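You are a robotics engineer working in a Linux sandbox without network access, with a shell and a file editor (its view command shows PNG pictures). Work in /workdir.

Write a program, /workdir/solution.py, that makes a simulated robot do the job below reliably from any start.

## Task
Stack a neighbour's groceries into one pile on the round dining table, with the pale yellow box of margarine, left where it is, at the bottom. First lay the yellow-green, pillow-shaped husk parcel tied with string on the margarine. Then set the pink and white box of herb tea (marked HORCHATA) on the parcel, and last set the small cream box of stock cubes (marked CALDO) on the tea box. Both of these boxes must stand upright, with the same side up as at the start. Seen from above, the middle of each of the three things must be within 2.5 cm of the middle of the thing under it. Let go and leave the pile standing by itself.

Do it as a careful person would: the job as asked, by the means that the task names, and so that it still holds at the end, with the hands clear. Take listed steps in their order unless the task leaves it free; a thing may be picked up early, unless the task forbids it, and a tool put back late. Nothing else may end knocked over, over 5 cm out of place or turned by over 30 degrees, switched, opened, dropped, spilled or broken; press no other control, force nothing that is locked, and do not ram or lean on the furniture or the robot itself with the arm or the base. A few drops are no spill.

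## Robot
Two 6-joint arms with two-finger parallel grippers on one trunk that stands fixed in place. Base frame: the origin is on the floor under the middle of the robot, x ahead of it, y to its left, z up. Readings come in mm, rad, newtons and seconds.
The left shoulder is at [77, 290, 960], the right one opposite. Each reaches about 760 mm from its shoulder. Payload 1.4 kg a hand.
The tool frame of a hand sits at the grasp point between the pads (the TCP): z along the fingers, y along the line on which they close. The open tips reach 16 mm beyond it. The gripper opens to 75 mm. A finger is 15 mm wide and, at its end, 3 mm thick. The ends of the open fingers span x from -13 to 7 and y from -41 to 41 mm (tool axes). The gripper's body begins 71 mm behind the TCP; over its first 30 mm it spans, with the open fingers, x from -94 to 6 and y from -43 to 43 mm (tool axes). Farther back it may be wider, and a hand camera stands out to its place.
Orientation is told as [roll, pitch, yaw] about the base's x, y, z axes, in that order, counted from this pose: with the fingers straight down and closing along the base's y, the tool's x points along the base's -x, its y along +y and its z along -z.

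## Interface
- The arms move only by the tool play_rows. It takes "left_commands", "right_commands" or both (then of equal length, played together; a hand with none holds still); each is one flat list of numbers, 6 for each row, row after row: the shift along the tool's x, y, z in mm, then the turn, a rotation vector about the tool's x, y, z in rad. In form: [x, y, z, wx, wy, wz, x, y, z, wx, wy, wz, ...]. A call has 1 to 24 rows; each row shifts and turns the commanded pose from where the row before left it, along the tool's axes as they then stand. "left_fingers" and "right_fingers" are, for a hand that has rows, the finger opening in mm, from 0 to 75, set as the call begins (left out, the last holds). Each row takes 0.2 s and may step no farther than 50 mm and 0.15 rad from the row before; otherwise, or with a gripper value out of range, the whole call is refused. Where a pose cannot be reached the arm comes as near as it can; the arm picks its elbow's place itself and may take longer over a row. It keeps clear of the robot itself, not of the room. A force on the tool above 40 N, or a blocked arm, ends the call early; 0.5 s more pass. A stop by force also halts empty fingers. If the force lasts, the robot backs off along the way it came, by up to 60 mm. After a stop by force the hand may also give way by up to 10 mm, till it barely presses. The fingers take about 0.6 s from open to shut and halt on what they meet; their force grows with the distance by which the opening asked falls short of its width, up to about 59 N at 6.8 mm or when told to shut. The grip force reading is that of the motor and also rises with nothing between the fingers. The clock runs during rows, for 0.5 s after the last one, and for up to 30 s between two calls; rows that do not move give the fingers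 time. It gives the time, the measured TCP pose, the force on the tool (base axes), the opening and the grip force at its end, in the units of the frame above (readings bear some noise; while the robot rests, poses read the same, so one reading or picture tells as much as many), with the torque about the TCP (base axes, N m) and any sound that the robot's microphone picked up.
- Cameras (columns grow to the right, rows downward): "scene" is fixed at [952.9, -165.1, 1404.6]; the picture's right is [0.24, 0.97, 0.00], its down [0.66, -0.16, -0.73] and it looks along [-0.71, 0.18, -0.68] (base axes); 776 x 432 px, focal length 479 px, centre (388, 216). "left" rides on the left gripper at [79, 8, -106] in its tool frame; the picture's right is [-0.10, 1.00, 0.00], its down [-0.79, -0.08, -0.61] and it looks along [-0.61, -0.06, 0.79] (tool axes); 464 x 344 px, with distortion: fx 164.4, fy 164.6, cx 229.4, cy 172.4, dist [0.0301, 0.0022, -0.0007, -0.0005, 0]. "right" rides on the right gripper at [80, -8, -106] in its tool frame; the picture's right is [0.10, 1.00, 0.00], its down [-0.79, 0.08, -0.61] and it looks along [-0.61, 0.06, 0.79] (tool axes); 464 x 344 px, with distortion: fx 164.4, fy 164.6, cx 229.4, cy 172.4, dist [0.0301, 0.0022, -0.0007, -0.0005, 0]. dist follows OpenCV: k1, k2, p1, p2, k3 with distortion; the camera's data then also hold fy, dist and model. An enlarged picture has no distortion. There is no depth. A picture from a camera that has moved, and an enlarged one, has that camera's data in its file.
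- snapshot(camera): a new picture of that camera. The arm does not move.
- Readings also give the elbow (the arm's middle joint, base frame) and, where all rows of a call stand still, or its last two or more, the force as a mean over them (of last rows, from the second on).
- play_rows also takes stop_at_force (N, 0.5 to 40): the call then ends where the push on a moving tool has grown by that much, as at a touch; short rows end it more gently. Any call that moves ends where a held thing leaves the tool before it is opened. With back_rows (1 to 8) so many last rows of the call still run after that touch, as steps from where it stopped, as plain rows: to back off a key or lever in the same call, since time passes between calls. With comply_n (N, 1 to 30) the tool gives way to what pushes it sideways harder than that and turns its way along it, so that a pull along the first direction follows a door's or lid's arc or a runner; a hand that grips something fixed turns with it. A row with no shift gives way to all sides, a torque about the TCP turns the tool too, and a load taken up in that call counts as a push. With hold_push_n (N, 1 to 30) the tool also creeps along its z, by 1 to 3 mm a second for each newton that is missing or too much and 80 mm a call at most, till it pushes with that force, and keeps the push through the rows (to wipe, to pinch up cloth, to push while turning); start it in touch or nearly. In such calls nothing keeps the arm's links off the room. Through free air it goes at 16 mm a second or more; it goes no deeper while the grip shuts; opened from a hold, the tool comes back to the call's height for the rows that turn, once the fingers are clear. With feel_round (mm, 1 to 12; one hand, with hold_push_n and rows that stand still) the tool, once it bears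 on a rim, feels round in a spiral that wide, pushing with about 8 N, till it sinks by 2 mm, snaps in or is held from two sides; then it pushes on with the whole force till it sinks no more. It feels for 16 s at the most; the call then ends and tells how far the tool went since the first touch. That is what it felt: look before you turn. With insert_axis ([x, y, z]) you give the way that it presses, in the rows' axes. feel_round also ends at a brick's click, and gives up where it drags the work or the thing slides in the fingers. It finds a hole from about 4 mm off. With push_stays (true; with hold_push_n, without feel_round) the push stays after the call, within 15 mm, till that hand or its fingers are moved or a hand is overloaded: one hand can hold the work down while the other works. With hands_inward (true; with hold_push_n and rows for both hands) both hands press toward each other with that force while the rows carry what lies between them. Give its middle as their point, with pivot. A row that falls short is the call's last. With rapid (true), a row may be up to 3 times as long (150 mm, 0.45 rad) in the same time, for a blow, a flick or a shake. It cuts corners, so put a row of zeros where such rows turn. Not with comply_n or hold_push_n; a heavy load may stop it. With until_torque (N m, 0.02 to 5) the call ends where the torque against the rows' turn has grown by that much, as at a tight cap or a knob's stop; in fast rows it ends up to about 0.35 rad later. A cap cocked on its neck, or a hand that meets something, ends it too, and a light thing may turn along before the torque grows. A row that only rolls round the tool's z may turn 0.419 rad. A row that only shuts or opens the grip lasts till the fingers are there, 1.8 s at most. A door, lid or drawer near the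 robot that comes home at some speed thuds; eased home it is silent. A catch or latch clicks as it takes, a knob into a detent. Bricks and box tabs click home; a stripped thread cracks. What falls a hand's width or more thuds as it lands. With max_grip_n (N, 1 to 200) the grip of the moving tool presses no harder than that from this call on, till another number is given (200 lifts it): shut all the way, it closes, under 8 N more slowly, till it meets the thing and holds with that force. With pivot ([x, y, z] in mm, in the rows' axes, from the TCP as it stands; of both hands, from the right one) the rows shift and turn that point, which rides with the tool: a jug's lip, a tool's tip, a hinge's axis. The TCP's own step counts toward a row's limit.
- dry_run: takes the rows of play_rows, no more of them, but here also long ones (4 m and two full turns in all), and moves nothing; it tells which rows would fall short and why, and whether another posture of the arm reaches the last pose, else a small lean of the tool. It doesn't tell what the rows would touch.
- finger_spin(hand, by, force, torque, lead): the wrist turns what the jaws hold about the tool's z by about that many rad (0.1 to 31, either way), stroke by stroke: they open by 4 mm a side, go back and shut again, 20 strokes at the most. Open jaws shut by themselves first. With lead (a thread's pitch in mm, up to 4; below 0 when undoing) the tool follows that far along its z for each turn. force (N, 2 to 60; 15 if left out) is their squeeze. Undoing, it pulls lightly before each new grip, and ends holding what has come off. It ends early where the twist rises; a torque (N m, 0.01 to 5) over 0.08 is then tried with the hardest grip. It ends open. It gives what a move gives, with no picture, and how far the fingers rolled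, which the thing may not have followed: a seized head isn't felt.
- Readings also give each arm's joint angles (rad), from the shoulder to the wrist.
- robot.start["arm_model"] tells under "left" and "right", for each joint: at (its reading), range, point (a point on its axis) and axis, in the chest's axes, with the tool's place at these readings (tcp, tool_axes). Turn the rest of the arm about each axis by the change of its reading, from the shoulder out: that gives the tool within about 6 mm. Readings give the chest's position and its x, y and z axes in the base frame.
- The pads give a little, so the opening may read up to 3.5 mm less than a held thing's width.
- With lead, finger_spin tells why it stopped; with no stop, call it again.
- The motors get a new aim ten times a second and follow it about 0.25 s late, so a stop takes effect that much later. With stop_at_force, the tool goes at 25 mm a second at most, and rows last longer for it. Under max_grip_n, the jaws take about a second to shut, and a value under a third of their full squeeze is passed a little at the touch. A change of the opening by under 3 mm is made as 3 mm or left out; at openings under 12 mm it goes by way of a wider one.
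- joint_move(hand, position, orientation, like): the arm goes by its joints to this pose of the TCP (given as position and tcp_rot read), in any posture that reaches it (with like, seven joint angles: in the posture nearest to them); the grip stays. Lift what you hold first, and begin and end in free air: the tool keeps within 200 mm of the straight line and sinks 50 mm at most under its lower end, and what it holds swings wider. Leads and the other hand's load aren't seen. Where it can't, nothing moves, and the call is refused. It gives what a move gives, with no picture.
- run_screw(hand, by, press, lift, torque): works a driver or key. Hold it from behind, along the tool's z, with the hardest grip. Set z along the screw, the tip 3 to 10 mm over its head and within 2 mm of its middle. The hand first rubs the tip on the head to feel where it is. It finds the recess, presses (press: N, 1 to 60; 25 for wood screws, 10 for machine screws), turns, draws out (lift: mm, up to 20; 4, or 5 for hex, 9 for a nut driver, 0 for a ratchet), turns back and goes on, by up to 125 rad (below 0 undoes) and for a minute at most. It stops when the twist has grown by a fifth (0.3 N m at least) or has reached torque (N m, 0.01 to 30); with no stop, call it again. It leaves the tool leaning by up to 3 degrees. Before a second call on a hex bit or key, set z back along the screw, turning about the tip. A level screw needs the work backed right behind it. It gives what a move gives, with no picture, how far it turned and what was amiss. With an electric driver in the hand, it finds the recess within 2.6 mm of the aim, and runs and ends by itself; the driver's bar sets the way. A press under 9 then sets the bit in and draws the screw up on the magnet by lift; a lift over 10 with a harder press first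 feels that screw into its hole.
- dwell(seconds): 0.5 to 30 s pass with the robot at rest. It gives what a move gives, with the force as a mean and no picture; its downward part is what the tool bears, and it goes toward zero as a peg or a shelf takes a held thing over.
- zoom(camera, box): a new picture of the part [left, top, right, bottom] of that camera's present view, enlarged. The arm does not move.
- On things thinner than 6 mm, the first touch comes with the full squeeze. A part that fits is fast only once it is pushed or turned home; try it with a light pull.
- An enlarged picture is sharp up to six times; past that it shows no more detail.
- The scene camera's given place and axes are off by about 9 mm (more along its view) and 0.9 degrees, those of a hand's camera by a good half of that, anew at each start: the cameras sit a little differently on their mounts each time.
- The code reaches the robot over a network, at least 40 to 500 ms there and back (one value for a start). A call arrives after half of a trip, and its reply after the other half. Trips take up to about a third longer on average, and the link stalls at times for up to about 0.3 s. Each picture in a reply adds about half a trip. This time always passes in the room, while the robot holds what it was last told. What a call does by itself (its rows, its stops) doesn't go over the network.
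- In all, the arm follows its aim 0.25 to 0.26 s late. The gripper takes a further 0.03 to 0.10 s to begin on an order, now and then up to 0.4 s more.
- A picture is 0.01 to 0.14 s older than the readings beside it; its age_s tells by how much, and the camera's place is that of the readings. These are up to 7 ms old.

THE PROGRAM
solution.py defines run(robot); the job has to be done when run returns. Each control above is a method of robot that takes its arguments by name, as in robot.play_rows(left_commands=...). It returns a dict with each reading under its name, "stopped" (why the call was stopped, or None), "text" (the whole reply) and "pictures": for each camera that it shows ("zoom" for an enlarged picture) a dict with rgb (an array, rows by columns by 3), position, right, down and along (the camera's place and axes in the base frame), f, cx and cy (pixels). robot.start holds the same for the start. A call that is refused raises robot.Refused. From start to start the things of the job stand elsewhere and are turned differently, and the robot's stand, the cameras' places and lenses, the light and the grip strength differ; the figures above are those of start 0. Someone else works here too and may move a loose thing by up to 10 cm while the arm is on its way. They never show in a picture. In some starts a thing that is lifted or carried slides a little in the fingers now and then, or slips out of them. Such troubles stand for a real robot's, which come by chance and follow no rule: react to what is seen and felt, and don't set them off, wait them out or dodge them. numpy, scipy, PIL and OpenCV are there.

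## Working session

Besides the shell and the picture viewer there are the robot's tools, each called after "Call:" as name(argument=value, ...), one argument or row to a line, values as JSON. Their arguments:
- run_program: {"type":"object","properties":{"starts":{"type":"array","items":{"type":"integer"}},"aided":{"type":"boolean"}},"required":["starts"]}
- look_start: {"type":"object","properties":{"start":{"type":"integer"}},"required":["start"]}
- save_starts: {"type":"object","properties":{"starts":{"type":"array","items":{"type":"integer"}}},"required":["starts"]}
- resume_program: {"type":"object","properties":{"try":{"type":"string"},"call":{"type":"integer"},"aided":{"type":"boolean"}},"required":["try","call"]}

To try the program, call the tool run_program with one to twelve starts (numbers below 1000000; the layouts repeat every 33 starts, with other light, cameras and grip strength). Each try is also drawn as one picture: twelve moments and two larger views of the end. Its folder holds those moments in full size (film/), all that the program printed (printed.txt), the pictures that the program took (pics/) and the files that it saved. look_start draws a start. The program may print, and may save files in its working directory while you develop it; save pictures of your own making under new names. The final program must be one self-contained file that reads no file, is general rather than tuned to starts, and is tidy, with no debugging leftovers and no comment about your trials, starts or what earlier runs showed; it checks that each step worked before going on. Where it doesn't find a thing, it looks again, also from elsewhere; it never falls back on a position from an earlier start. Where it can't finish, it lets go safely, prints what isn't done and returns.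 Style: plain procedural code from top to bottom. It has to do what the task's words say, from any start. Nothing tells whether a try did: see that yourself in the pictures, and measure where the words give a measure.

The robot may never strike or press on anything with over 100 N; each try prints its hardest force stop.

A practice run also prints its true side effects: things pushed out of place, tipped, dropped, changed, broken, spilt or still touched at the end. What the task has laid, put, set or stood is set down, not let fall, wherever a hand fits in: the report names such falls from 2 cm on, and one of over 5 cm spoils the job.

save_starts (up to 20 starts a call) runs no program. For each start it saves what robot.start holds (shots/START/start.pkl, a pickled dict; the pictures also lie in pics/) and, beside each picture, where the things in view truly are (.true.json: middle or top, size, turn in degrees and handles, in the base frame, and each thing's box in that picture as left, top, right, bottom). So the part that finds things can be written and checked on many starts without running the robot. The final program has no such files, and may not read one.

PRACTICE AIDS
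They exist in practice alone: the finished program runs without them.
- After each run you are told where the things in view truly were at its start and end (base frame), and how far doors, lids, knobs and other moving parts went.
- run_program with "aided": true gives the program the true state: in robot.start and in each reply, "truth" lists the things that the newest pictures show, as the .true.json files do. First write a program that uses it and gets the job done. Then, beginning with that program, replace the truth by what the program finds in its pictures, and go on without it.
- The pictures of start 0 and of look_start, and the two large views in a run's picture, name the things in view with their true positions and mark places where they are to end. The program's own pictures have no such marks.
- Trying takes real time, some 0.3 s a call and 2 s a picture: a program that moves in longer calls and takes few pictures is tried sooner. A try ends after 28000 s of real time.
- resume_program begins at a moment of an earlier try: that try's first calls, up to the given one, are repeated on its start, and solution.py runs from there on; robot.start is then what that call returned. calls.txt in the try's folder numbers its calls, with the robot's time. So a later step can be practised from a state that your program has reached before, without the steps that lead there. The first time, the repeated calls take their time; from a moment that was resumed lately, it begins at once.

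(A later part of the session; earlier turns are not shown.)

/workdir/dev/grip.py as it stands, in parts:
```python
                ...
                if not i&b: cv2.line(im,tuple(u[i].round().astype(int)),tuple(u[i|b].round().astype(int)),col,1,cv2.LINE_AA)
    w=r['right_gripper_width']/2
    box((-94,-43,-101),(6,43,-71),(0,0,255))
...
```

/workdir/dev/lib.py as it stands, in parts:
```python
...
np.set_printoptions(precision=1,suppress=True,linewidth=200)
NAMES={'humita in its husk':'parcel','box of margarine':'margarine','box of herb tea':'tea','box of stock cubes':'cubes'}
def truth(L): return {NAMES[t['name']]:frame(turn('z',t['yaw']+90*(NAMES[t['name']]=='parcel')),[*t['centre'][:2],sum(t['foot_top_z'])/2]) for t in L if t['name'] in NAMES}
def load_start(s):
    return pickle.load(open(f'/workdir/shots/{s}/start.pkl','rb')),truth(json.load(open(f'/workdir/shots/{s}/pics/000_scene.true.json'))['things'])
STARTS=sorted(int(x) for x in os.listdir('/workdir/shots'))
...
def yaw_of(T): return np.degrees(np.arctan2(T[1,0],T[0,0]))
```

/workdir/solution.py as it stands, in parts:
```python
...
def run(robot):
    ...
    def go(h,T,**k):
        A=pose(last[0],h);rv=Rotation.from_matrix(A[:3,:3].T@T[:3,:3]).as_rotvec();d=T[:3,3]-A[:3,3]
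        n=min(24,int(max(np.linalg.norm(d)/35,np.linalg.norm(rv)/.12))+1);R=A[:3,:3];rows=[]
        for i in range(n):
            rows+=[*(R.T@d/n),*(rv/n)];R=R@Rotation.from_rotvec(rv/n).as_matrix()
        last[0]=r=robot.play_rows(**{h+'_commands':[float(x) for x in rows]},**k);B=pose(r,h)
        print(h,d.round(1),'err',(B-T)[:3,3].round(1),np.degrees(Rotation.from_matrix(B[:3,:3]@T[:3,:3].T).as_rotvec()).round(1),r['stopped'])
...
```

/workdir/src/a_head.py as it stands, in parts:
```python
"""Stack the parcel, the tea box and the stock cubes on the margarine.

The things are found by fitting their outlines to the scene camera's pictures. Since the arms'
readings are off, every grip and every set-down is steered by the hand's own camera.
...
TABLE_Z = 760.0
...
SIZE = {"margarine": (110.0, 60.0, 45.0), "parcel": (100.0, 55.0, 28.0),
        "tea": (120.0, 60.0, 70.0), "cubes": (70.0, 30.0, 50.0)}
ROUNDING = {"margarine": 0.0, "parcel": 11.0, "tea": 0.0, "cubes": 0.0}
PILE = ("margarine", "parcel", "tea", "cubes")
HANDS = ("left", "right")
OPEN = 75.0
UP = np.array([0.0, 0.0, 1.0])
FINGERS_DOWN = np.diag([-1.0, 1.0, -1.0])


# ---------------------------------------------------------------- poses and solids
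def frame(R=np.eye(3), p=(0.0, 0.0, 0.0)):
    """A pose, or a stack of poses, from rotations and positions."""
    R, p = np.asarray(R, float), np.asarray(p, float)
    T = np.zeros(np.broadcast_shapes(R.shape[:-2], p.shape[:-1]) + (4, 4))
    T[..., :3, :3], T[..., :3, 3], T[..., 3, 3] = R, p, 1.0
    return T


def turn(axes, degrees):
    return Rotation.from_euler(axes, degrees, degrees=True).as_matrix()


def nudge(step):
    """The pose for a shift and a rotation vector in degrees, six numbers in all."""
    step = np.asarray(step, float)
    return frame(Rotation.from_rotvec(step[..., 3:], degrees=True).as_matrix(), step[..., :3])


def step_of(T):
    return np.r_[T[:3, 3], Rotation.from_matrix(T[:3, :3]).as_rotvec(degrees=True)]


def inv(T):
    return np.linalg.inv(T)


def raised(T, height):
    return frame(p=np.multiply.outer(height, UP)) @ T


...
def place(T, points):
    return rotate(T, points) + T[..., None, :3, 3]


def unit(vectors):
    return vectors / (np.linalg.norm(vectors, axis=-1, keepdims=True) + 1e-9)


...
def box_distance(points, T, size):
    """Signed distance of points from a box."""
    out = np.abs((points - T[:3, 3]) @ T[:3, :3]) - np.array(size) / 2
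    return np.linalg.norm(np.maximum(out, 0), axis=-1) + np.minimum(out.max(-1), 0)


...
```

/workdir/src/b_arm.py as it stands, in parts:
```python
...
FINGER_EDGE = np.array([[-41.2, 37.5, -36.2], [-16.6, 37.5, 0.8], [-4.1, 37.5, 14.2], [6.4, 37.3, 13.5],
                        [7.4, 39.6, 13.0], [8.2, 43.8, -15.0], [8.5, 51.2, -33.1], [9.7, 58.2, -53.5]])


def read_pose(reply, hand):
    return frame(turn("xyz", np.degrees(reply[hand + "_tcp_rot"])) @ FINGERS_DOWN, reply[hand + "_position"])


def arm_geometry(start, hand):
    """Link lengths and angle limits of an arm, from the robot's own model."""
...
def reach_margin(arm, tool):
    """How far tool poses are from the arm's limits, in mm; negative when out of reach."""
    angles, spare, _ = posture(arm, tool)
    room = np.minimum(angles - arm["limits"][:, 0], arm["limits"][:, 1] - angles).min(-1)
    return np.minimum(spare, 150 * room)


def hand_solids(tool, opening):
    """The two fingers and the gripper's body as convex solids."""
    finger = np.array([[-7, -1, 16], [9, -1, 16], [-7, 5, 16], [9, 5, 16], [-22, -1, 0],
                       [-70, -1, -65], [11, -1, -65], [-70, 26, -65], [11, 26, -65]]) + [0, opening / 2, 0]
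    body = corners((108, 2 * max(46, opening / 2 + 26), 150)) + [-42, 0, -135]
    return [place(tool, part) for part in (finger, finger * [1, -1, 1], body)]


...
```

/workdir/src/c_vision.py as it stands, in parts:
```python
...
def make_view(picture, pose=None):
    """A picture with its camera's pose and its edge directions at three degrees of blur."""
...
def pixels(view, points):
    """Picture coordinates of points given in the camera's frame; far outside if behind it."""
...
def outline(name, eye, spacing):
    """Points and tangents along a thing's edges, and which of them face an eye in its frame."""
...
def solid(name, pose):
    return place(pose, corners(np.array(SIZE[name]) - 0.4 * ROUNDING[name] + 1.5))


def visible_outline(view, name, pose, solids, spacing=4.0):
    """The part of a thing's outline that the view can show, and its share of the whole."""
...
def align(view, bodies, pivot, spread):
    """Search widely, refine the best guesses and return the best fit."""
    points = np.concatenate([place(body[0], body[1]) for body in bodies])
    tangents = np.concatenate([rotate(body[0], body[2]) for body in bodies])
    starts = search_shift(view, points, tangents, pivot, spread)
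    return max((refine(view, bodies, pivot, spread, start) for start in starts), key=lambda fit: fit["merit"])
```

```bash
cd /workdir; cat > src/e_move.py <<'EOF'


# ---------------------------------------------------------------- moving

class Setback(Exception):
    """A step did not go as planned."""


def take_readings(job, reply):
    for hand, arm in job["arms"].items():
        arm["read"], arm["opening"] = read_pose(reply, hand), reply[hand + "_gripper_width"]


def tool_pose(arm):
    """Where the tool truly is: its reading, corrected by what its camera saw last."""
    return frame(arm["twist"] @ arm["read"][:3, :3], arm["read"][:3, 3] + arm["shift"])


def as_read(arm, tool):
    return frame(arm["twist"].T @ tool[..., :3, :3], tool[..., :3, 3] - arm["shift"])


def play(job, arm, rows, **options):
    reply = job["robot"].play_rows(**{arm["hand"] + "_commands": np.ravel(rows).tolist()}, **options)
    take_readings(job, reply)
    if reply["stopped"]:
        raise Setback(f"the {arm['hand']} arm was stopped: {reply['stopped']}")


def set_fingers(job, arm, opening, **options):
    play(job, arm, np.zeros((3, 6)), **{arm["hand"] + "_fingers": float(opening)}, **options)


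def follow(job, arm, waypoints, stride):
    """Move through poses by at most stride mm a row, starting and ending gently."""
    path = [arm["read"]] + [as_read(arm, pose) for pose in waypoints]
    legs = [step_of(inv(a) @ b) for a, b in zip(path, path[1:])]
    marks = np.cumsum([0] + [max(np.linalg.norm(leg[:3]), 5 * np.linalg.norm(leg[3:]), 1e-3) for leg in legs])
    count = int(marks[-1] / stride) + 3
    ramp = np.minimum(np.minimum(np.arange(1, count + 1), np.arange(count, 0, -1)), 3)
    poses = [path[0]]
    for mark in np.cumsum(ramp) / ramp.sum() * marks[-1]:
        i = min(np.searchsorted(marks, mark), len(legs)) - 1
        poses.append(path[i] @ nudge(legs[i] * (mark - marks[i]) / (marks[i + 1] - marks[i])))
    rows = [step_of(inv(a) @ b) * np.repeat([1, np.pi / 180], 3) for a, b in zip(poses, poses[1:])]
    for part in np.array_split(rows, len(rows) // 23 + 1):
        play(job, arm, np.r_[part, np.zeros((1, 6))])


def settle(job, arm, goal, tolerance, tries=4):
    """Go straight to a pose and correct what the soft joints leave over; returns the distance left."""
    for _ in range(tries):
        left = step_of(inv(tool_pose(arm)) @ goal)
        if np.linalg.norm(left[:3]) < tolerance and np.linalg.norm(left[3:]) < tolerance:
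            break
        follow(job, arm, [goal], 12)
    return np.linalg.norm((goal - tool_pose(arm))[:3, 3])


def sweep(arm, start, goal, count=16):
    """Poses that swing round the arm's base from one pose to another."""
    ends = []
    for tool in (start, goal):
        x, y = tool[:2, 3] - arm["base"][:2]
        swing = np.degrees(np.arctan2(y, x))
        attitude = Rotation.from_matrix(turn("z", -swing) @ tool[:3, :3] @ FINGERS_DOWN)
        ends.append([swing, np.hypot(x, y), tool[2, 3], *attitude.as_euler("ZYX", degrees=True)])
    steps = np.linspace(*ends, count)
    swings = turn("z", steps[:, :1])
    positions = arm["base"] * [1, 1, 0] + swings[:, :, 0] * steps[:, 1:2] + UP * steps[:, 2:3]
    return frame(swings @ turn("ZYX", steps[:, 3:]) @ FINGERS_DOWN, positions)


def travel(job, arm, goal):
    """Take the hand, and what it holds, to a pose in an arch that clears everything else."""
    poses = sweep(arm, tool_pose(arm), goal)
    balls, things = hand_balls(arm["opening"]), dict(job["things"])
    if arm["holds"]:
        things.pop(arm["holds"], None)
        balls = np.r_[balls, np.c_[place(arm["grip"], surface(arm["holds"])), np.zeros(len(surface(arm["holds"])))]]
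    lifts = np.arange(0.0, 260.0, 10.0)
    room = clearance(raised(poses[:, None], lifts), balls, things)
    heights = poses[:, 2, 3] + lifts[(room >= np.minimum(TRAVEL_GAP, room.max(1, keepdims=True))).argmax(1)]
    arch = heights.copy()
    for i, j in itertools.combinations(range(len(poses)), 2):
        arch[i:j + 1] = np.maximum(arch[i:j + 1], np.linspace(heights[i], heights[j], j - i + 1))
    poses[:, 2, 3] = arch
    settle(job, arm, poses[0], 8)
    follow(job, arm, poses[1:], 22 if arm["holds"] else 30)
    if settle(job, arm, goal, 8) > 30:
        raise Setback(f"the {arm['hand']} arm did not get where it should")
EOF
cat >> src/b_arm.py <<'EOF'


def hand_balls(opening):
    """The hand as balls (x, y, z, radius) in the tool's frame; the fingers' ones have no radius."""
    balls = [(x, side * (opening / 2 + 3 + 0.27 * back), 16 - back, 0)
             for back in (0, 10, 22, 36, 50, 64, 78) for side in (-1, 1)
             for x in np.linspace(-13 - 0.9 * back, 7, 2 + back // 25)]
    half = max(45, opening / 2 + 24) - 12
    balls += [(x, y, -76, 12) for x in np.linspace(-82, -4, 5) for y in np.linspace(-half, half, 6)]
    balls += [(-44, 0, -120, 36), (-44, 0, -150, 40), (-44, 0, -180, 50), (87, 0, -116, 22)]
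    return np.array(balls + [(x, 0, -122, 9) for x in (10, 30, 50, 70)], float)


def surface(name):
    """Points spread over a thing's lower half."""
    return np.array(list(itertools.product(np.linspace(-0.5, 0.5, 7), np.linspace(-0.5, 0.5, 4), (-0.5, 0)))) * SIZE[name]


def clearance(tool, balls, things):
    """The least distance of the balls, at tool poses, from the things, the table and the robot's stand."""
    points = place(tool, balls[:, :3])
    room = np.minimum(points[..., 2] - TABLE_Z + 20 * (balls[:, 3] == 0), box_distance(points, *STAND))
    for name, pose in things.items():
        room = np.minimum(room, box_distance(points, pose, np.array(SIZE[name]) - 2 * ROUNDING[name]) - ROUNDING[name])
    return (room - balls[:, 3]).min(-1)
EOF
python - <<'EOF'
p='/workdir/src/b_arm.py';s=open(p).read()
s=s.replace('''def read_pose(''','''STAND = frame(p=(45.0, 0.0, 815.0)), (200.0, 870.0, 70.0)


def read_pose(''').replace("-53.5]])\n\n\nSTAND","-53.5]])\nSTAND")
open(p,'w').write(s)
p='/workdir/src/a_head.py';s=open(p).read()
s=s.replace('OPEN = 75.0\n','''OPEN = 75.0
GRIP_FORCE = {"parcel": 5.0, "tea": 9.0, "cubes": 9.0}
GRIP_DEPTH = {"parcel": 12.0, "tea": 22.0, "cubes": 20.0}
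TRAVEL_GAP = 30.0
''')
open(p,'w').write(s)
EOF
cat > src/f_sight.py <<'EOF'


# ---------------------------------------------------------------- the hand cameras

def hand_view(job, arm):
    """A new picture of a hand's camera; it also tells the tool's present reading."""
    view = make_view(job["robot"].snapshot(camera=arm["hand"])["pictures"][arm["hand"]])
    arm["read"] = view["pose"] @ inv(arm["nominal"])
    view["pose"] = tool_pose(arm) @ arm["mount"]
    return view


def calibrate_mount(arm, view):
    """Find how a camera sits on its hand from where it sees the open fingers."""
    points, tangents = [], []
    for a, b in zip(FINGER_EDGE, FINGER_EDGE[1:]):
        count = max(2, int(np.linalg.norm(b - a) / 2))
        points += [a + (i + 0.5) / count * (b - a) for i in range(count)]
        tangents += [unit(b - a)] * count
    fingers = [np.r_[part, np.multiply(part, [1, -1, 1])] for part in (points, tangents)]
    fit = align(dict(view, pose=arm["nominal"]), [(np.eye(4), *fingers, np.zeros(6))], arm["nominal"],
                [4, 4, 5, 0.35, 0.35, 0.35])
    arm["mount"] = inv(fit["common"]) @ arm["nominal"]


def hand_and_load(arm):
    tool = tool_pose(arm)
    load = [solid(arm["holds"], tool @ arm["grip"])] if arm["holds"] else []
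    return hand_solids(tool, arm["opening"]) + load


def locate_hand(job, arm, view, spreads):
    """Correct a hand's reading by the things that its camera sees; returns how well each one fits."""
    things, support = job["things"], {}
    for shift, twist in spreads:
        tool, bodies = tool_pose(arm), {}
        view["pose"] = tool @ arm["mount"]
        for name, pose in things.items():
            solids = hand_and_load(arm) + [solid(other, things[other]) for other in things if other != name]
            points, tangents, share = visible_outline(view, name, pose, solids)
            if share > 0.15:
                bodies[name] = pose, points, tangents, job["doubt"][name]
        if not bodies:
            return {}
        fit = align(view, list(bodies.values()), frame(p=tool[:3, 3]), [shift] * 3 + [twist] * 3)
        tool = inv(fit["common"]) @ tool
        arm["twist"], arm["shift"] = tool[:3, :3] @ arm["read"][:3, :3].T, (tool - arm["read"])[:3, 3]
        support = dict(zip(bodies, fit["support"]))
    view["pose"] = tool_pose(arm) @ arm["mount"]
    for name, pose in zip(bodies, fit["poses"]):
        if support[name] > GOOD_FIT:
            things[name] = pose
    return support


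def locate_load(arm, view):
    """Find how the held thing lies in the fingers; returns how well it fits."""
    view = dict(view, pose=arm["mount"])
    for spread in ([5, 1, 5, 1, 5, 1], [2, 1, 2, 1, 2, 1]):
        points, tangents, _ = visible_outline(view, arm["holds"], arm["grip"],
                                              hand_solids(np.eye(4), arm["opening"]), 2.5)
        fit = align(view, [(arm["grip"], points, tangents, np.zeros(6))], np.eye(4), spread)
        arm["grip"] = fit["common"] @ arm["grip"]
    return fit["support"][0]
EOF
cat > src/h_plan.py <<'EOF'


# ---------------------------------------------------------------- planning

def shortfall(value, wanted):
    """A cost that is zero with enough to spare, one with nothing to spare and grows beyond."""
    return np.maximum(0, 1 - value / wanted) ** 2


def backed(tool, distance):
    return tool @ frame(p=np.multiply.outer(distance, -UP))


def top_of(name, pose):
    return pose[2, 3] + np.abs(pose[2, :3]) @ SIZE[name] / 2


def grasps(name):
    """Ways to take a thing across its width: tool poses in its frame, and their costs."""
    length, _, height = SIZE[name]
    flip, tilt, along, shallow = np.array(list(itertools.product(
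        (0, 180), range(-30, 61, 5), (0, -0.15, 0.15, -0.3, 0.3), (0, 1)))).T
    depth = GRIP_DEPTH[name] * (1 - 0.5 * shallow * (name != "parcel"))
    pads = frame(turn("ZY", np.c_[flip, -tilt]) @ FINGERS_DOWN, np.c_[along * length, 0 * along, height / 2 - depth])
    return pads @ frame(p=(2, 0, -6)), ((tilt - 25) / 25) ** 2 + 2 * (along * length / 15) ** 2 + 1.5 * shallow


def plan_move(arms, name, start, goal, things):
    """The cheapest way to take a thing from a start to a goal, at which its yaw is free."""
    others = {other: pose for other, pose in things.items() if other != name}
    holds, costs = grasps(name)
    yaws = np.arange(0, 360, 10.0)
    goals = goal @ frame(turn("z", yaws[:, None]))
    askew = 0.5 * np.sin(np.radians(yaws)) ** 2
    balls = hand_balls(OPEN)
    costs = costs + 20 * shortfall(clearance(start @ holds, balls[balls[:, 3] > 0], {name: start}), 6)
    openings = np.unique(np.minimum(OPEN, SIZE[name][1] + np.array([9, 14, 20])))
    crowding = np.array([20 * shortfall(clearance(backed((start @ holds)[:, None], np.array([0, 25, 50])),
                                                  hand_balls(opening), others).min(1), 14)
                         + 20 * shortfall(opening - SIZE[name][1], 16) for opening in openings])
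    best = {"cost": np.inf}
    for arm in arms:
        def strain(tools):
            margins = [reach_margin(arm, as_read(arm, T)) for T in (tools, raised(tools, 45), backed(tools, 80))]
            return 20 * shortfall(np.min(margins, 0), 25)

        taking = costs + crowding.min(0) + strain(start @ holds)
        leaving = strain(goals @ holds[:, None]) + askew
        for i in np.argsort(taking + leaving.min(1))[:12]:
            opening = openings[crowding[:, i].argmin()]
            load = np.c_[place(inv(holds[i]), surface(name)), np.zeros(len(surface(name)))]
            beside = {other: pose for other, pose in others.items() if top_of(other, pose) > goal[2, 3] - SIZE[name][2] / 2 + 1}
            room = clearance(backed((goals @ holds[i])[:, None], np.array([0, 40])), hand_balls(opening), beside).min(1)
            room = np.minimum(room, clearance(goals @ holds[i], load, beside))
            total = taking[i] + leaving[i] + 20 * shortfall(room, 14)
            if total.min() < best["cost"]:
                best = {"cost": total.min(), "arm": arm, "name": name, "hold": holds[i], "opening": opening,
                        "goal": goals[total.argmin()]}
    return best


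def upright_on(name, below, pose):
    """The pose of a thing that stands in the middle of another and in line with it."""
    return frame(turn("z", np.degrees(np.arctan2(pose[1, 0], pose[0, 0]))),
                 [*pose[:2, 3], top_of(below, pose) + SIZE[name][2] / 2])
EOF
cat > src/k_job.py <<'EOF'


# ---------------------------------------------------------------- handling

def look_at(job, arm, name, spreads):
    support = locate_hand(job, arm, hand_view(job, arm), spreads)
    if support.get(name, 0) < GOOD_FIT:
        raise Setback(f"the {name} is not where it was")


def pick_up(job, plan, below):
    arm, name, things = plan["arm"], plan["name"], job["things"]
    travel(job, arm, backed(things[name] @ plan["hold"], 110))
    look_at(job, arm, name, [(10, 3), (4, 1.5)])
    plan = plan_move([arm], name, things[name], upright_on(name, below, things[below]), things)
    set_fingers(job, arm, plan["opening"])
    travel(job, arm, backed(things[name] @ plan["hold"], 90))
    clear = (GRIP_DEPTH[name] + 22) / -plan["hold"][2, 2]
    settle(job, arm, backed(things[name] @ plan["hold"], clear), 4)
    look_at(job, arm, name, [(4, 1.5)])
    settle(job, arm, backed(things[name] @ plan["hold"], clear - 5), 2)
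    for distance in (0.55 * clear, 10, 3):
        follow(job, arm, [backed(things[name] @ plan["hold"], distance)], 6)
    look_at(job, arm, name, [(2, 1)])
    settle(job, arm, things[name] @ plan["hold"], 2)
    set_fingers(job, arm, 0, max_grip_n=GRIP_FORCE[name])
    play(job, arm, np.zeros((3, 6)))
    if abs(arm["opening"] - SIZE[name][1]) > 8:
        raise Setback(f"the fingers missed the {name}")
    arm["holds"], arm["grip"] = name, inv(tool_pose(arm)) @ things.pop(name)
    arm["grip"][1, 3] = 0
    settle(job, arm, raised(tool_pose(arm), 30), 8)
    locate_load(arm, hand_view(job, arm))
    return plan


def set_down(job, plan, below):
    arm, name, things = plan["arm"], plan["name"], job["things"]

    def tool_above(gap):
        goal = frame(plan["goal"][:3, :3], upright_on(name, below, things[below])[:3, 3])
        return raised(goal @ inv(arm["grip"]), gap)

    travel(job, arm, tool_above(40))
    for gap, spreads in ((20, [(6, 2), (3, 1)]), (10, [(2, 1)]), (4, [(2, 1)])):
        view = hand_view(job, arm)
        locate_load(arm, view)
        locate_hand(job, arm, view, spreads)
        follow(job, arm, [tool_above(gap)], 5)
    for _ in range(4):
        if (tool_pose(arm) - tool_above(0))[2, 3] > 1.5:
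            follow(job, arm, [tool_above(0.5)], 3)
    view = hand_view(job, arm)
    things[name], arm["holds"] = tool_pose(arm) @ arm["grip"], None
    things[name] = frame(plan["goal"][:3, :3], [*things[name][:2, 3], plan["goal"][2, 3]])
    set_fingers(job, arm, min(OPEN, SIZE[name][1] + 25))
    settle(job, arm, backed(tool_pose(arm), 90), 10)
    job["doubt"][name] = [4, 4, 0, 0, 0, 3]
    look_at(job, arm, name, [(3, 1)])
    job["doubt"][name] = [1, 1, 0, 0, 0, 0.5]


def park(job, arm):
    side = 1 if arm["hand"] == "left" else -1
    R = turn("z", 25 * side)
    travel(job, arm, frame(R @ FINGERS_DOWN, arm["base"] + R @ [220, 0, 50]))


def run(robot):
    job = {"robot": robot, "arms": {hand: arm_geometry(robot.start, hand) for hand in HANDS}, "things": {},
           "doubt": {name: [1, 1, 0, 0, 0, 0.5] for name in PILE}}
    take_readings(job, robot.start)
    for hand, arm in job["arms"].items():
        view = make_view(robot.start["pictures"][hand])
        arm.update(hand=hand, holds=None, twist=np.eye(3), shift=np.zeros(3), nominal=inv(arm["read"]) @ view["pose"])
        calibrate_mount(arm, view)
    survey(job)
    for arm in job["arms"].values():
        park(job, arm)
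    for below, name in zip(PILE, PILE[1:]):
        for attempt in range(3):
            things = job["things"]
            plan = plan_move(job["arms"].values(), name, things[name], upright_on(name, below, things[below]), things)
            try:
                set_down(job, pick_up(job, plan, below), below)
                park(job, plan["arm"])
                break
            except Setback as trouble:
                print(trouble)
                arm = plan["arm"]
                arm["holds"] = None
                arm["twist"], arm["shift"] = np.eye(3), np.zeros(3)
                set_fingers(job, arm, OPEN)
                park(job, arm)
                survey(job)
EOF
sed -i 's/^TRAVEL_GAP = 30.0/TRAVEL_GAP = 30.0\nGOOD_FIT = 0.55/' src/a_head.py
cat > src/z_dev.py <<'EOF'


# ---- DEV TAIL (not part of the final program)
import pickle as _pk, time as _tm, traceback as _tb
np.set_printoptions(precision=1,suppress=True,linewidth=220)
_N={'humita in its husk':'parcel','box of margarine':'margarine','box of herb tea':'tea','box of stock cubes':'cubes'}
_L=open('dev.txt','w');_J={};_R=[];_TR={};_cnt=[0,0]
def _note(*a): print(f'[{_cnt[0]}]',*a,file=_L,flush=True)
def _truth(L): return {_N[t['name']]:frame(turn('z',t['yaw']+90*(_N[t['name']]=='parcel')),[*t['centre'][:2],sum(t['foot_top_z'])/2]) for t in L if t['name'] in _N}
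class _Proxy:
    def __init__(s,r): s._r=r;s.start=r.start;s.Refused=r.Refused;_TR.update(_truth(r.start.get('truth') or []));_R.append(('start',{},r.start))
    def __getattr__(s,k):
        def f(**kw):
            _cnt[0]+=1;r=getattr(s._r,k)(**kw);_R.append((k,kw,r))
            if r.get('truth'):
                _TR.update(_truth(r['truth']))
                if k!='play_rows': _note('   truth',' '.join(f"{_N[t['name']][0]}{t['centre'][:2]}z{t['foot_top_z'][0]}y{t['yaw']}t{t['tilt']}" for t in r['truth'] if t['name'] in _N))
            if k=='play_rows':
                h='left' if 'left_commands' in kw else 'right'
                if r['stopped'] or h+'_fingers' in kw or not any(kw[h+'_commands']): _note('   rows',h,{a:b for a,b in kw.items() if 'commands' not in a},'w',r[h+'_gripper_width'],'F',r[h+'_finger_force'],r['stopped'] or '')
                x=[a for a in r if not(a.startswith(('left_','right_','chest','left joints','right joints')) or a in('clock','stopped','text','taken','truth','pictures'))]
                if x: _note('   extra',{a:r[a] for a in x})
            return r
        return f
def _wrap(name,after):
    if name not in globals(): return
    f=globals()[name]
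    def g(*a,**k):
        t=_tm.process_time();pre=after(None,'pre',*a,**k);r=f(*a,**k);after((pre,r,_tm.process_time()-t),'post',*a,**k);return r
    globals()[name]=g
def _draw(view,items,tag):
    k=2 if view['rgb'].shape[1]<500 else 1
    im=cv2.resize((255*(view['rgb'][:,:,::-1]/255)**.75).astype(np.uint8),None,fx=k,fy=k,interpolation=cv2.INTER_CUBIC)
    for n,T,col in items:
        P,_,face=outline(n,place(inv(T),view['pose'][None,:3,3])[0],6.)
        for u in pixels(view,place(inv(view['pose'])@T,P[face])):
            if abs(u).max()<3000: cv2.circle(im,tuple(int(v) for v in ((u+.5)*k-.5)*4),4,col,-1,cv2.LINE_AA,2)
    cv2.putText(im,f'{_cnt[0]} {tag}',(5,im.shape[0]-10),0,.8,(0,255,0),2);_cnt[1]+=1
    cv2.imwrite(f'dev_{_cnt[0]:03d}_{_cnt[1]:03d}.jpg',im)
def _f(x,w,job,arm,wp,stride):
    if w=='pre': return tool_pose(arm)
    T=tool_pose(arm);G=wp[-1];r=_R[-1][2]
    _note('follow',arm['hand'][0],'d',(G-x[0])[:3,3],'err',(T-G)[:3,3],step_of(T@inv(G))[3:],'z%.1f'%T[2,3],'F',r[arm['hand']+'_ft_force'],'w%.1f'%arm['opening'],'m%.0f'%reach_margin(arm,arm['read']))
_wrap('follow',_f)
def _f(x,w,job,arm,view,spreads):
    if w=='pre': return tool_pose(arm)
    T=tool_pose(arm)
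    _note('FIX',arm['hand'][0],'chg',(T-x[0])[:3,3],step_of(T@inv(x[0]))[3:],'shift',arm['shift'],step_of(frame(arm['twist']))[3:],{k[0]:np.round(v,2).tolist() for k,v in x[1].items()},'%.1fs'%x[2])
    _draw(view,[(n,P,(0,0,255)) for n,P in job['things'].items()]+([(arm['holds'],T@arm['grip'],(255,0,0))] if arm['holds'] else []),'fix')
_wrap('locate_hand',_f)
def _f(x,w,arm,view):
    if w=='pre': return arm['grip'].copy()
    T=tool_pose(arm)@arm['grip']
    _note('LOAD',arm['holds'],'chg',step_of(arm['grip']@inv(x[0])),'%.2f'%x[1],'at',T[:3,3],'foot%.1f'%(T[2,3]-SIZE[arm['holds']][2]/2),'tilt%.1f'%np.degrees(np.arccos(T[2,2])))
    _draw(dict(view,pose=arm['mount']),[(arm['holds'],arm['grip'],(255,0,0))],'load')
_wrap('locate_load',_f)
def _pl(p): return (p['name'],p['arm']['hand'],'cost%.1f'%p['cost'],'tilt%.0f'%(np.degrees(np.arccos(-p['hold'][2,2]))*np.sign(-p['hold'][2,0])),p['hold'][:3,3],p['opening'],p['goal'][:3,3],'yaw%.0f'%np.degrees(np.arctan2(p['goal'][1,0],p['goal'][0,0])))
def _f(x,w,job,plan,*a):
    if w=='pre': _note('=== PICK',*_pl(plan))
_wrap('pick_up',_f)
def _f(x,w,job,plan,*a):
    if w=='pre': _note('=== SET',*_pl(plan))
    else: _note('things',{k[0]:v[:3,3] for k,v in job['things'].items()})
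_wrap('set_down',_f)
if 'survey' not in globals():
    def survey(job):
        job['robot'].snapshot(camera='scene');job['things'].update(_TR)
_run=run;_print=print
def print(*a,**k):
    if 'file' not in k: _note('PRINT',*a)
    _print(*a,**k)
def run(robot):
    try: _run(_Proxy(robot))
    except Exception: _note(_tb.format_exc());raise
    finally: _pk.dump(_R,open('log.pkl','wb'))
EOF
cat > build.sh <<'EOF'
#!/bin/bash
# build.sh [final]: concatenate the parts; without "final" the dev tail is appended
cd /workdir
if [ "$1" = final ]; then cat src/[a-y]_*.py > solution.py; else cat src/[a-z]_*.py > solution.py; fi
python -m py_compile solution.py && wc -l solution.py
EOF
chmod +x build.sh; ./build.sh
cd dev; cat > t_plan.py <<'EOF'
from lib import *
def mkarms(d):
    A={h:arm_geometry(d,h) for h in HANDS}
    for h,a in A.items(): a.update(hand=h,holds=None,twist=np.eye(3),shift=np.zeros(3),read=read_pose(d,h),opening=75.)
    return A
def pl(p): return f"{p['name'][:3]} {p['arm']['hand'][0]} c{p['cost']:5.1f} t{np.degrees(np.arccos(-p['hold'][2,2]))*np.sign(-p['hold'][2,0]):3.0f} {(p['hold']@[-2,0,6,1])[[0,2]].round()} o{p['opening']:.0f} y{yaw_of(p['goal']):4.0f}".ljust(46)
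if __name__=='__main__':
  for s in STARTS:
    d,W=load_start(s);A=mkarms(d);o=f'{s:2d} ';t=time.time()
    for b,n in zip(PILE,PILE[1:]):
        p=plan_move(A.values(),n,W[n],upright_on(n,b,W[b]),W);W[n]=p['goal'];o+='| '+pl(p)
    print(o,'%.1fs'%(time.time()-t))
EOF
OMP_NUM_THREADS=1 python t_plan.py
```

```text
825 solution.py
 0 | par r c  2.1 t 35 [0. 2.] o75 y -25           | tea l c  0.2 t 35 [ 0. 13.] o75 y -25         | cub l c 19.1 t 55 [-21.   5.] o39 y -25        0.9s
 1 | par r c  0.0 t 25 [0. 2.] o75 y  40           | tea r c  0.1 t 25 [ 0. 13.] o75 y-140         | cub l c  0.5 t 35 [0. 5.] o50 y -20            0.7s
 2 | par r c  0.3 t 35 [0. 2.] o75 y -20           | tea l c  1.5 t 55 [ 0. 13.] o75 y -20         | cub l c  4.2 t 55 [-10.  15.] o50 y -40        0.6s
 3 | par r c  0.2 t 30 [0. 2.] o75 y   5           | tea l c  0.1 t 30 [ 0. 13.] o75 y  -5         | cub l c  0.2 t 35 [0. 5.] o50 y  -5            0.7s
 4 | par r c  0.4 t 40 [0. 2.] o75 y  48           | tea l c  0.2 t 30 [ 0. 13.] o75 y  18         | cub l c  0.1 t 30 [0. 5.] o50 y  -2            0.6s
 5 | par r c  0.0 t 25 [0. 2.] o75 y -42           | tea r c  0.1 t 30 [ 0. 13.] o75 y 148         | cub r c  0.2 t 35 [0. 5.] o50 y -22            0.7s
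 6 | par r c  0.1 t 30 [0. 2.] o75 y  56           | tea l c  0.7 t 35 [ 0. 13.] o75 y -14         | cub l c  0.4 t 40 [0. 5.] o50 y -14            0.6s
 8 | par r c  0.0 t 25 [0. 2.] o75 y  27           | tea r c  0.1 t 25 [ 0. 13.] o75 y-153         | cub r c  0.0 t 30 [0. 5.] o50 y  27            0.8s
 9 | par r c  0.2 t 30 [0. 2.] o75 y  79           | tea l c  0.2 t 30 [ 0. 13.] o75 y -71         | cub l c  0.2 t 35 [0. 5.] o50 y -61            0.6s
10 | par r c  0.0 t 25 [0. 2.] o75 y   5           | tea r c  0.1 t 25 [ 0. 13.] o75 y-175         | cub l c  0.0 t 25 [0. 5.] o50 y   5            0.7s
11 | par r c  0.2 t 35 [0. 2.] o75 y  48           | tea r c  0.1 t 30 [ 0. 13.] o75 y-132         | cub l c  0.7 t 40 [0. 5.] o50 y -12            0.6s
12 | par r c  0.0 t 25 [0. 2.] o75 y  43           | tea l c  0.1 t 25 [ 0. 13.] o75 y  33         | cub l c 13.6 t 25 [ 0. 15.] o50 y   3          0.6s
13 | par r c  0.1 t 30 [0. 2.] o75 y -15           | tea r c  0.2 t 30 [ 0. 13.] o75 y-175         | cub l c  0.7 t 45 [0. 5.] o50 y -15            0.6s
14 | par r c  0.0 t 30 [0. 2.] o75 y  44           | tea l c  0.8 t 40 [ 0. 13.] o75 y -16         | cub l c  0.6 t 45 [0. 5.] o50 y -16            0.6s
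15 | par r c  0.0 t 25 [0. 2.] o75 y -49           | tea l c  0.1 t 25 [ 0. 13.] o75 y -49         | cub l c 11.0 t 55 [-21.  15.] o44 y -49        0.6s
16 | par r c  0.0 t 25 [0. 2.] o75 y  77           | tea l c  0.1 t 30 [ 0. 13.] o75 y -93         | cub l c  0.1 t 30 [0. 5.] o50 y -73            0.6s
17 | par r c  0.0 t 25 [0. 2.] o75 y  98           | tea l c  0.8 t 45 [ 0. 13.] o75 y -62         | cub l c  1.0 t 50 [0. 5.] o50 y -62            0.6s
18 | par r c  0.2 t 30 [0. 2.] o75 y -24           | tea l c  2.0 t 30 [ 0. 24.] o75 y -24         | cub l c  0.2 t 35 [0. 5.] o50 y -24            0.7s
19 | par r c  0.0 t 25 [0. 2.] o75 y  48           | tea l c  0.2 t 30 [ 0. 13.] o75 y  28         | cub l c  0.1 t 30 [0. 5.] o50 y   8            0.6s
20 | par r c  0.0 t 30 [0. 2.] o75 y  80           | tea l c  0.5 t 35 [ 0. 13.] o75 y -50         | cub l c  0.4 t 40 [0. 5.] o50 y -50            0.6s
21 | par r c  0.2 t 35 [0. 2.] o75 y  14           | tea l c  1.6 t 50 [ 0. 13.] o75 y -36         | cub l c  3.6 t 55 [ 0. 15.] o50 y -36          0.6s
22 | par r c  0.0 t 25 [0. 2.] o75 y  61           | tea l c  0.1 t 25 [ 0. 13.] o75 y-109         | cub l c 86.7 t 30 [-21.   5.] o50 y -99        0.7s
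23 | par r c  0.3 t 15 [0. 2.] o75 y  51           | tea l c  0.1 t 25 [ 0. 13.] o75 y  31         | cub l c  0.1 t 30 [0. 5.] o50 y  21            0.6s
24 | par r c  0.0 t 25 [0. 2.] o75 y -19           | tea l c  0.1 t 25 [ 0. 13.] o75 y -29         | cub l c  0.2 t 35 [0. 5.] o50 y -29            0.7s
25 | par r c 26.5 t 50 [-30.   2.] o75 y  83       | tea l c  1.5 t 50 [ 0. 13.] o75 y -37         | cub l c  3.0 t 55 [ 0. 15.] o50 y -37          0.6s
26 | par r c  0.0 t 25 [0. 2.] o75 y  50           | tea l c  0.2 t 25 [ 0. 13.] o75 y-100         | cub l c  0.4 t 40 [0. 5.] o50 y-100            0.7s
27 | par r c 21.3 t  0 [0. 2.] o64 y  12           | tea r c  0.1 t 25 [ 0. 13.] o75 y-168         | cub l c  2.9 t 50 [-10.   5.] o50 y -68        0.6s
28 | par r c  0.0 t 25 [0. 2.] o75 y  12           | tea l c  3.0 t 25 [-18.  13.] o75 y  12       | cub l c  0.1 t 30 [0. 5.] o50 y  -8            0.7s
29 | par r c  0.0 t 25 [0. 2.] o75 y  29           | tea l c  0.1 t 20 [ 0. 13.] o75 y  29         | cub l c 67.0 t  0 [-21.  15.] o50 y-151        0.6s
30 | par r c  0.0 t 25 [0. 2.] o75 y  12           | tea l c  0.1 t 25 [ 0. 13.] o75 y  12         | cub l c  0.0 t 25 [0. 5.] o50 y  12            0.7s
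31 | par r c  0.0 t 30 [0. 2.] o75 y  56           | tea l c  0.4 t 30 [ 0. 13.] o75 y   6         | cub l c  0.2 t 35 [0. 5.] o50 y  -4            0.6s
32 | par r c  0.0 t 25 [0. 2.] o75 y  74           | tea l c  0.3 t 25 [ 0. 13.] o75 y -66         | cub l c  0.1 t 30 [0. 5.] o50 y -56            0.7s
```

Call:
run_program(
  starts=[1,2,4,5,6,8,9,10,11,13,16,21],
  aided=true,
)

```text
start 1: the program ran to its end; ended at 223 s after 123 calls; force stops 0; side effects: none; picture: runs/006_start1/film.png
truly, at the start (base frame, mm): humita in its husk middle [569.0, -190.0, 774.0], turned -45.0 degrees; box of margarine middle [447.0, -69.0, 782.0], turned -140.0 degrees; box of herb tea middle [272.0, 130.0, 795.0], turned -45.0 degrees; box of stock cubes middle [406.0, 42.0, 785.0], turned -45.0 degrees
truly, at the end (base frame, mm): humita in its husk middle [447.0, -69.0, 819.0], turned -50.0 degrees; box of margarine middle [447.0, -69.0, 782.0], turned -140.0 degrees; box of herb tea middle [446.0, -73.0, 868.0], turned -140.0 degrees; box of stock cubes middle [443.0, -75.0, 928.0], turned 40.0 degrees
the cubes is not where it was
the cubes is not where it was
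the cubes is not where it was

start 2: the program ran to its end; ended at 302 s after 175 calls; force stops 0; side effects: none; picture: runs/006_start2/film.png
truly, at the start (base frame, mm): humita in its husk middle [576.0, -218.0, 774.0], turned -45.0 degrees; box of margarine middle [589.0, -91.0, 782.0], turned -50.0 degrees; box of herb tea middle [363.0, 148.0, 795.0], turned -45.0 degrees; box of stock cubes middle [532.0, 17.0, 785.0], turned -45.0 degrees
truly, at the end (base frame, mm): humita in its husk middle [586.0, -91.0, 819.0], turned -100.0 degrees; box of margarine middle [589.0, -91.0, 782.0], turned -50.0 degrees; box of herb tea middle [586.0, -94.0, 868.0], turned -10.0 degrees; box of stock cubes middle [586.0, -94.0, 928.0], turned -29.0 degrees
the parcel is not where it was
solution.py:804: RuntimeWarning: invalid value encountered in arccos
  _note('LOAD',arm['holds'],'chg',step_of(arm['grip']@inv(x[0])),'%.2f'%x[1],'at',T[:3,3],'foot%.1f'%(T[2,3]-SIZE[arm['holds']][2]/2),'tilt%.1f'%np.degrees(np.arccos(T[2,2])))
the parcel is not where it was
the parcel is not where it was
the tea is not where it was

start 4: the program ran to its end; ended at 169 s after 98 calls; force stops 0; side effects: none; picture: runs/006_start4/film.png
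truly, at the start (base frame, mm): humita in its husk middle [620.0, -56.0, 774.0], turned -45.0 degrees; box of margarine middle [497.0, 32.0, 782.0], turned 48.0 degrees; box of herb tea middle [300.0, 195.0, 795.0], turned -45.0 degrees; box of stock cubes middle [421.0, 178.0, 785.0], turned -45.0 degrees
truly, at the end (base frame, mm): humita in its husk middle [495.0, 32.0, 819.0], turned -41.0 degrees; box of margarine middle [497.0, 32.0, 782.0], turned 48.0 degrees; box of herb tea middle [497.0, 31.0, 868.0], turned 19.0 degrees; box of stock cubes middle [495.0, 32.0, 928.0], turned -2.0 degrees
solution.py:804: RuntimeWarning: invalid value encountered in arccos
  _note('LOAD',arm['holds'],'chg',step_of(arm['grip']@inv(x[0])),'%.2f'%x[1],'at',T[:3,3],'foot%.1f'%(T[2,3]-SIZE[arm['holds']][2]/2),'tilt%.1f'%np.degrees(np.arccos(T[2,2])))

start 5: the program ran to its end; ended at 203 s after 115 calls; force stops 0; side effects: none; picture: runs/006_start5/film.png
truly, at the start (base frame, mm): humita in its husk middle [598.0, -296.0, 774.0], turned -45.0 degrees; box of margarine middle [501.0, -73.0, 782.0], turned 128.0 degrees; box of herb tea middle [331.0, 99.0, 795.0], turned -45.0 degrees; box of stock cubes middle [415.0, -4.0, 785.0], turned -45.0 degrees
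truly, at the end (base frame, mm): humita in its husk middle [499.0, -73.0, 819.0], turned -133.0 degrees; box of margarine middle [501.0, -73.0, 782.0], turned 128.0 degrees; box of herb tea middle [498.0, -71.0, 868.0], turned -42.0 degrees; box of stock cubes middle [498.0, -69.0, 928.0], turned -42.0 degrees
the parcel is not where it was

start 6: the program ran to its end; ended at 204 s after 110 calls; force stops 0; side effects: none; picture: runs/006_start6/film.png
truly, at the start (base frame, mm): humita in its husk middle [600.0, -183.0, 774.0], turned -45.0 degrees; box of margarine middle [539.0, -3.0, 782.0], turned -114.0 degrees; box of herb tea middle [314.0, 246.0, 795.0], turned -45.0 degrees; box of stock cubes middle [477.0, 116.0, 785.0], turned -45.0 degrees
truly, at the end (base frame, mm): humita in its husk middle [537.0, -3.0, 819.0], turned -24.0 degrees; box of margarine middle [539.0, -3.0, 782.0], turned -114.0 degrees; box of herb tea middle [537.0, -3.0, 868.0], turned -55.0 degrees; box of stock cubes middle [534.0, -6.0, 928.0], turned -46.0 degrees

start 8: the program ran to its end; ended at 244 s after 136 calls; force stops 0; side effects: none; picture: runs/006_start8/film.png
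truly, at the start (base frame, mm): humita in its husk middle [537.0, -246.0, 774.0], turned -45.0 degrees; box of margarine middle [488.0, -89.0, 782.0], turned 27.0 degrees; box of herb tea middle [284.0, 83.0, 795.0], turned -45.0 degrees; box of stock cubes middle [434.0, -6.0, 785.0], turned -45.0 degrees
truly, at the end (base frame, mm): humita in its husk middle [488.0, -90.0, 819.0], turned -64.0 degrees; box of margarine middle [488.0, -89.0, 782.0], turned 27.0 degrees; box of herb tea middle [487.0, -92.0, 868.0], turned -155.0 degrees; box of stock cubes middle [484.0, -94.0, 928.0], turned 26.0 degrees
the parcel is not where it was
solution.py:804: RuntimeWarning: invalid value encountered in arccos
  _note('LOAD',arm['holds'],'chg',step_of(arm['grip']@inv(x[0])),'%.2f'%x[1],'at',T[:3,3],'foot%.1f'%(T[2,3]-SIZE[arm['holds']][2]/2),'tilt%.1f'%np.degrees(np.arccos(T[2,2])))
the cubes is not where it was
the cubes is not where it was
the cubes is not where it was

start 9: the program ran to its end; ended at 200 s after 110 calls; force stops 0; side effects: none; picture: runs/006_start9/film.png
truly, at the start (base frame, mm): humita in its husk middle [461.0, -121.0, 774.0], turned -45.0 degrees; box of margarine middle [504.0, 12.0, 782.0], turned -71.0 degrees; box of herb tea middle [337.0, 213.0, 795.0], turned -45.0 degrees; box of stock cubes middle [421.0, 96.0, 785.0], turned -45.0 degrees
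truly, at the end (base frame, mm): humita in its husk middle [503.0, 10.0, 819.0], turned -11.0 degrees; box of margarine middle [504.0, 12.0, 782.0], turned -71.0 degrees; box of herb tea middle [500.0, 11.0, 868.0], turned -81.0 degrees; box of stock cubes middle [498.0, 10.0, 928.0], turned -62.0 degrees
solution.py:804: RuntimeWarning: invalid value encountered in arccos
  _note('LOAD',arm['holds'],'chg',step_of(arm['grip']@inv(x[0])),'%.2f'%x[1],'at',T[:3,3],'foot%.1f'%(T[2,3]-SIZE[arm['holds']][2]/2),'tilt%.1f'%np.degrees(np.arccos(T[2,2])))
the cubes is not where it was

start 10: the program ran to its end; ended at 179 s after 105 calls; force stops 0; side effects: none; picture: runs/006_start10/film.png
truly, at the start (base frame, mm): humita in its husk middle [493.0, -153.0, 774.0], turned -45.0 degrees; box of margarine middle [443.0, 8.0, 782.0], turned -175.0 degrees; box of herb tea middle [247.0, 178.0, 795.0], turned -45.0 degrees; box of stock cubes middle [344.0, 175.0, 785.0], turned -45.0 degrees
truly, at the end (base frame, mm): humita in its husk middle [442.0, 8.0, 819.0], turned -85.0 degrees; box of margarine middle [443.0, 8.0, 782.0], turned -175.0 degrees; box of herb tea middle [441.0, 7.0, 868.0], turned -175.0 degrees; box of stock cubes middle [438.0, 6.0, 928.0], turned 4.0 degrees
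solution.py:804: RuntimeWarning: invalid value encountered in arccos
  _note('LOAD',arm['holds'],'chg',step_of(arm['grip']@inv(x[0])),'%.2f'%x[1],'at',T[:3,3],'foot%.1f'%(T[2,3]-SIZE[arm['holds']][2]/2),'tilt%.1f'%np.degrees(np.arccos(T[2,2])))

start 11: the program ran to its end; ended at 225 s after 138 calls; force stops 0; side effects: none; picture: runs/006_start11/film.png
truly, at the start (base frame, mm): humita in its husk middle [636.0, -159.0, 774.0], turned -45.0 degrees; box of margarine middle [515.0, -21.0, 782.0], turned 48.0 degrees; box of herb tea middle [322.0, 122.0, 795.0], turned -45.0 degrees; box of stock cubes middle [459.0, 56.0, 785.0], turned -45.0 degrees
truly, at the end (base frame, mm): humita in its husk middle [514.0, -21.0, 819.0], turned -41.0 degrees; box of margarine middle [515.0, -21.0, 782.0], turned 47.0 degrees; box of herb tea middle [513.0, -22.0, 868.0], turned -142.0 degrees; box of stock cubes middle [459.0, 56.0, 785.0], turned -45.0 degrees
solution.py:804: RuntimeWarning: invalid value encountered in arccos
  _note('LOAD',arm['holds'],'chg',step_of(arm['grip']@inv(x[0])),'%.2f'%x[1],'at',T[:3,3],'foot%.1f'%(T[2,3]-SIZE[arm['holds']][2]/2),'tilt%.1f'%np.degrees(np.arccos(T[2,2])))
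the cubes is not where it was
the cubes is not where it was
the cubes is not where it was

start 13: the program ran to its end; ended at 257 s after 128 calls; force stops 0; side effects: none; picture: runs/006_start13/film.png
truly, at the start (base frame, mm): humita in its husk middle [566.0, -192.0, 774.0], turned -45.0 degrees; box of margarine middle [542.0, -46.0, 782.0], turned 145.0 degrees; box of herb tea middle [262.0, 168.0, 795.0], turned -45.0 degrees; box of stock cubes middle [420.0, 58.0, 785.0], turned -45.0 degrees
truly, at the end (base frame, mm): humita in its husk middle [545.0, -46.0, 819.0], turned -116.0 degrees; box of margarine middle [542.0, -46.0, 782.0], turned 145.0 degrees; box of herb tea middle [545.0, -45.0, 868.0], turned -176.0 degrees; box of stock cubes middle [545.0, -44.0, 928.0], turned -16.0 degrees
the parcel is not where it was
solution.py:804: RuntimeWarning: invalid value encountered in arccos
  _note('LOAD',arm['holds'],'chg',step_of(arm['grip']@inv(x[0])),'%.2f'%x[1],'at',T[:3,3],'foot%.1f'%(T[2,3]-SIZE[arm['holds']][2]/2),'tilt%.1f'%np.degrees(np.arccos(T[2,2])))

start 16: the program ran to its end; ended at 182 s after 109 calls; force stops 0; side effects: none; picture: runs/006_start16/film.png
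truly, at the start (base frame, mm): humita in its husk middle [537.0, -215.0, 774.0], turned -45.0 degrees; box of margarine middle [462.0, -13.0, 782.0], turned -103.0 degrees; box of herb tea middle [285.0, 189.0, 795.0], turned -45.0 degrees; box of stock cubes middle [366.0, 116.0, 785.0], turned -45.0 degrees
truly, at the end (base frame, mm): humita in its husk middle [463.0, -14.0, 819.0], turned -13.0 degrees; box of margarine middle [462.0, -13.0, 782.0], turned -103.0 degrees; box of herb tea middle [462.0, -10.0, 868.0], turned -93.0 degrees; box of stock cubes middle [462.0, -6.0, 928.0], turned -84.0 degrees

start 21: the program ran to its end; ended at 184 s after 109 calls; force stops 0; side effects: none; picture: runs/006_start21/film.png
truly, at the start (base frame, mm): humita in its husk middle [630.0, -241.0, 774.0], turned -45.0 degrees; box of margarine middle [585.0, -83.0, 782.0], turned 14.0 degrees; box of herb tea middle [375.0, 148.0, 795.0], turned -45.0 degrees; box of stock cubes middle [508.0, 76.0, 785.0], turned -45.0 degrees
truly, at the end (base frame, mm): humita in its husk middle [585.0, -82.0, 819.0], turned -76.0 degrees; box of margarine middle [585.0, -83.0, 782.0], turned 14.0 degrees; box of herb tea middle [585.0, -83.0, 868.0], turned -20.0 degrees; box of stock cubes middle [583.0, -82.0, 928.0], turned -30.0 degrees
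solution.py:804: RuntimeWarning: invalid value encountered in arccos
  _note('LOAD',arm['holds'],'chg',step_of(arm['grip']@inv(x[0])),'%.2f'%x[1],'at',T[:3,3],'foot%.1f'%(T[2,3]-SIZE[arm['holds']][2]/2),'tilt%.1f'%np.degrees(np.arccos(T[2,2])))
```

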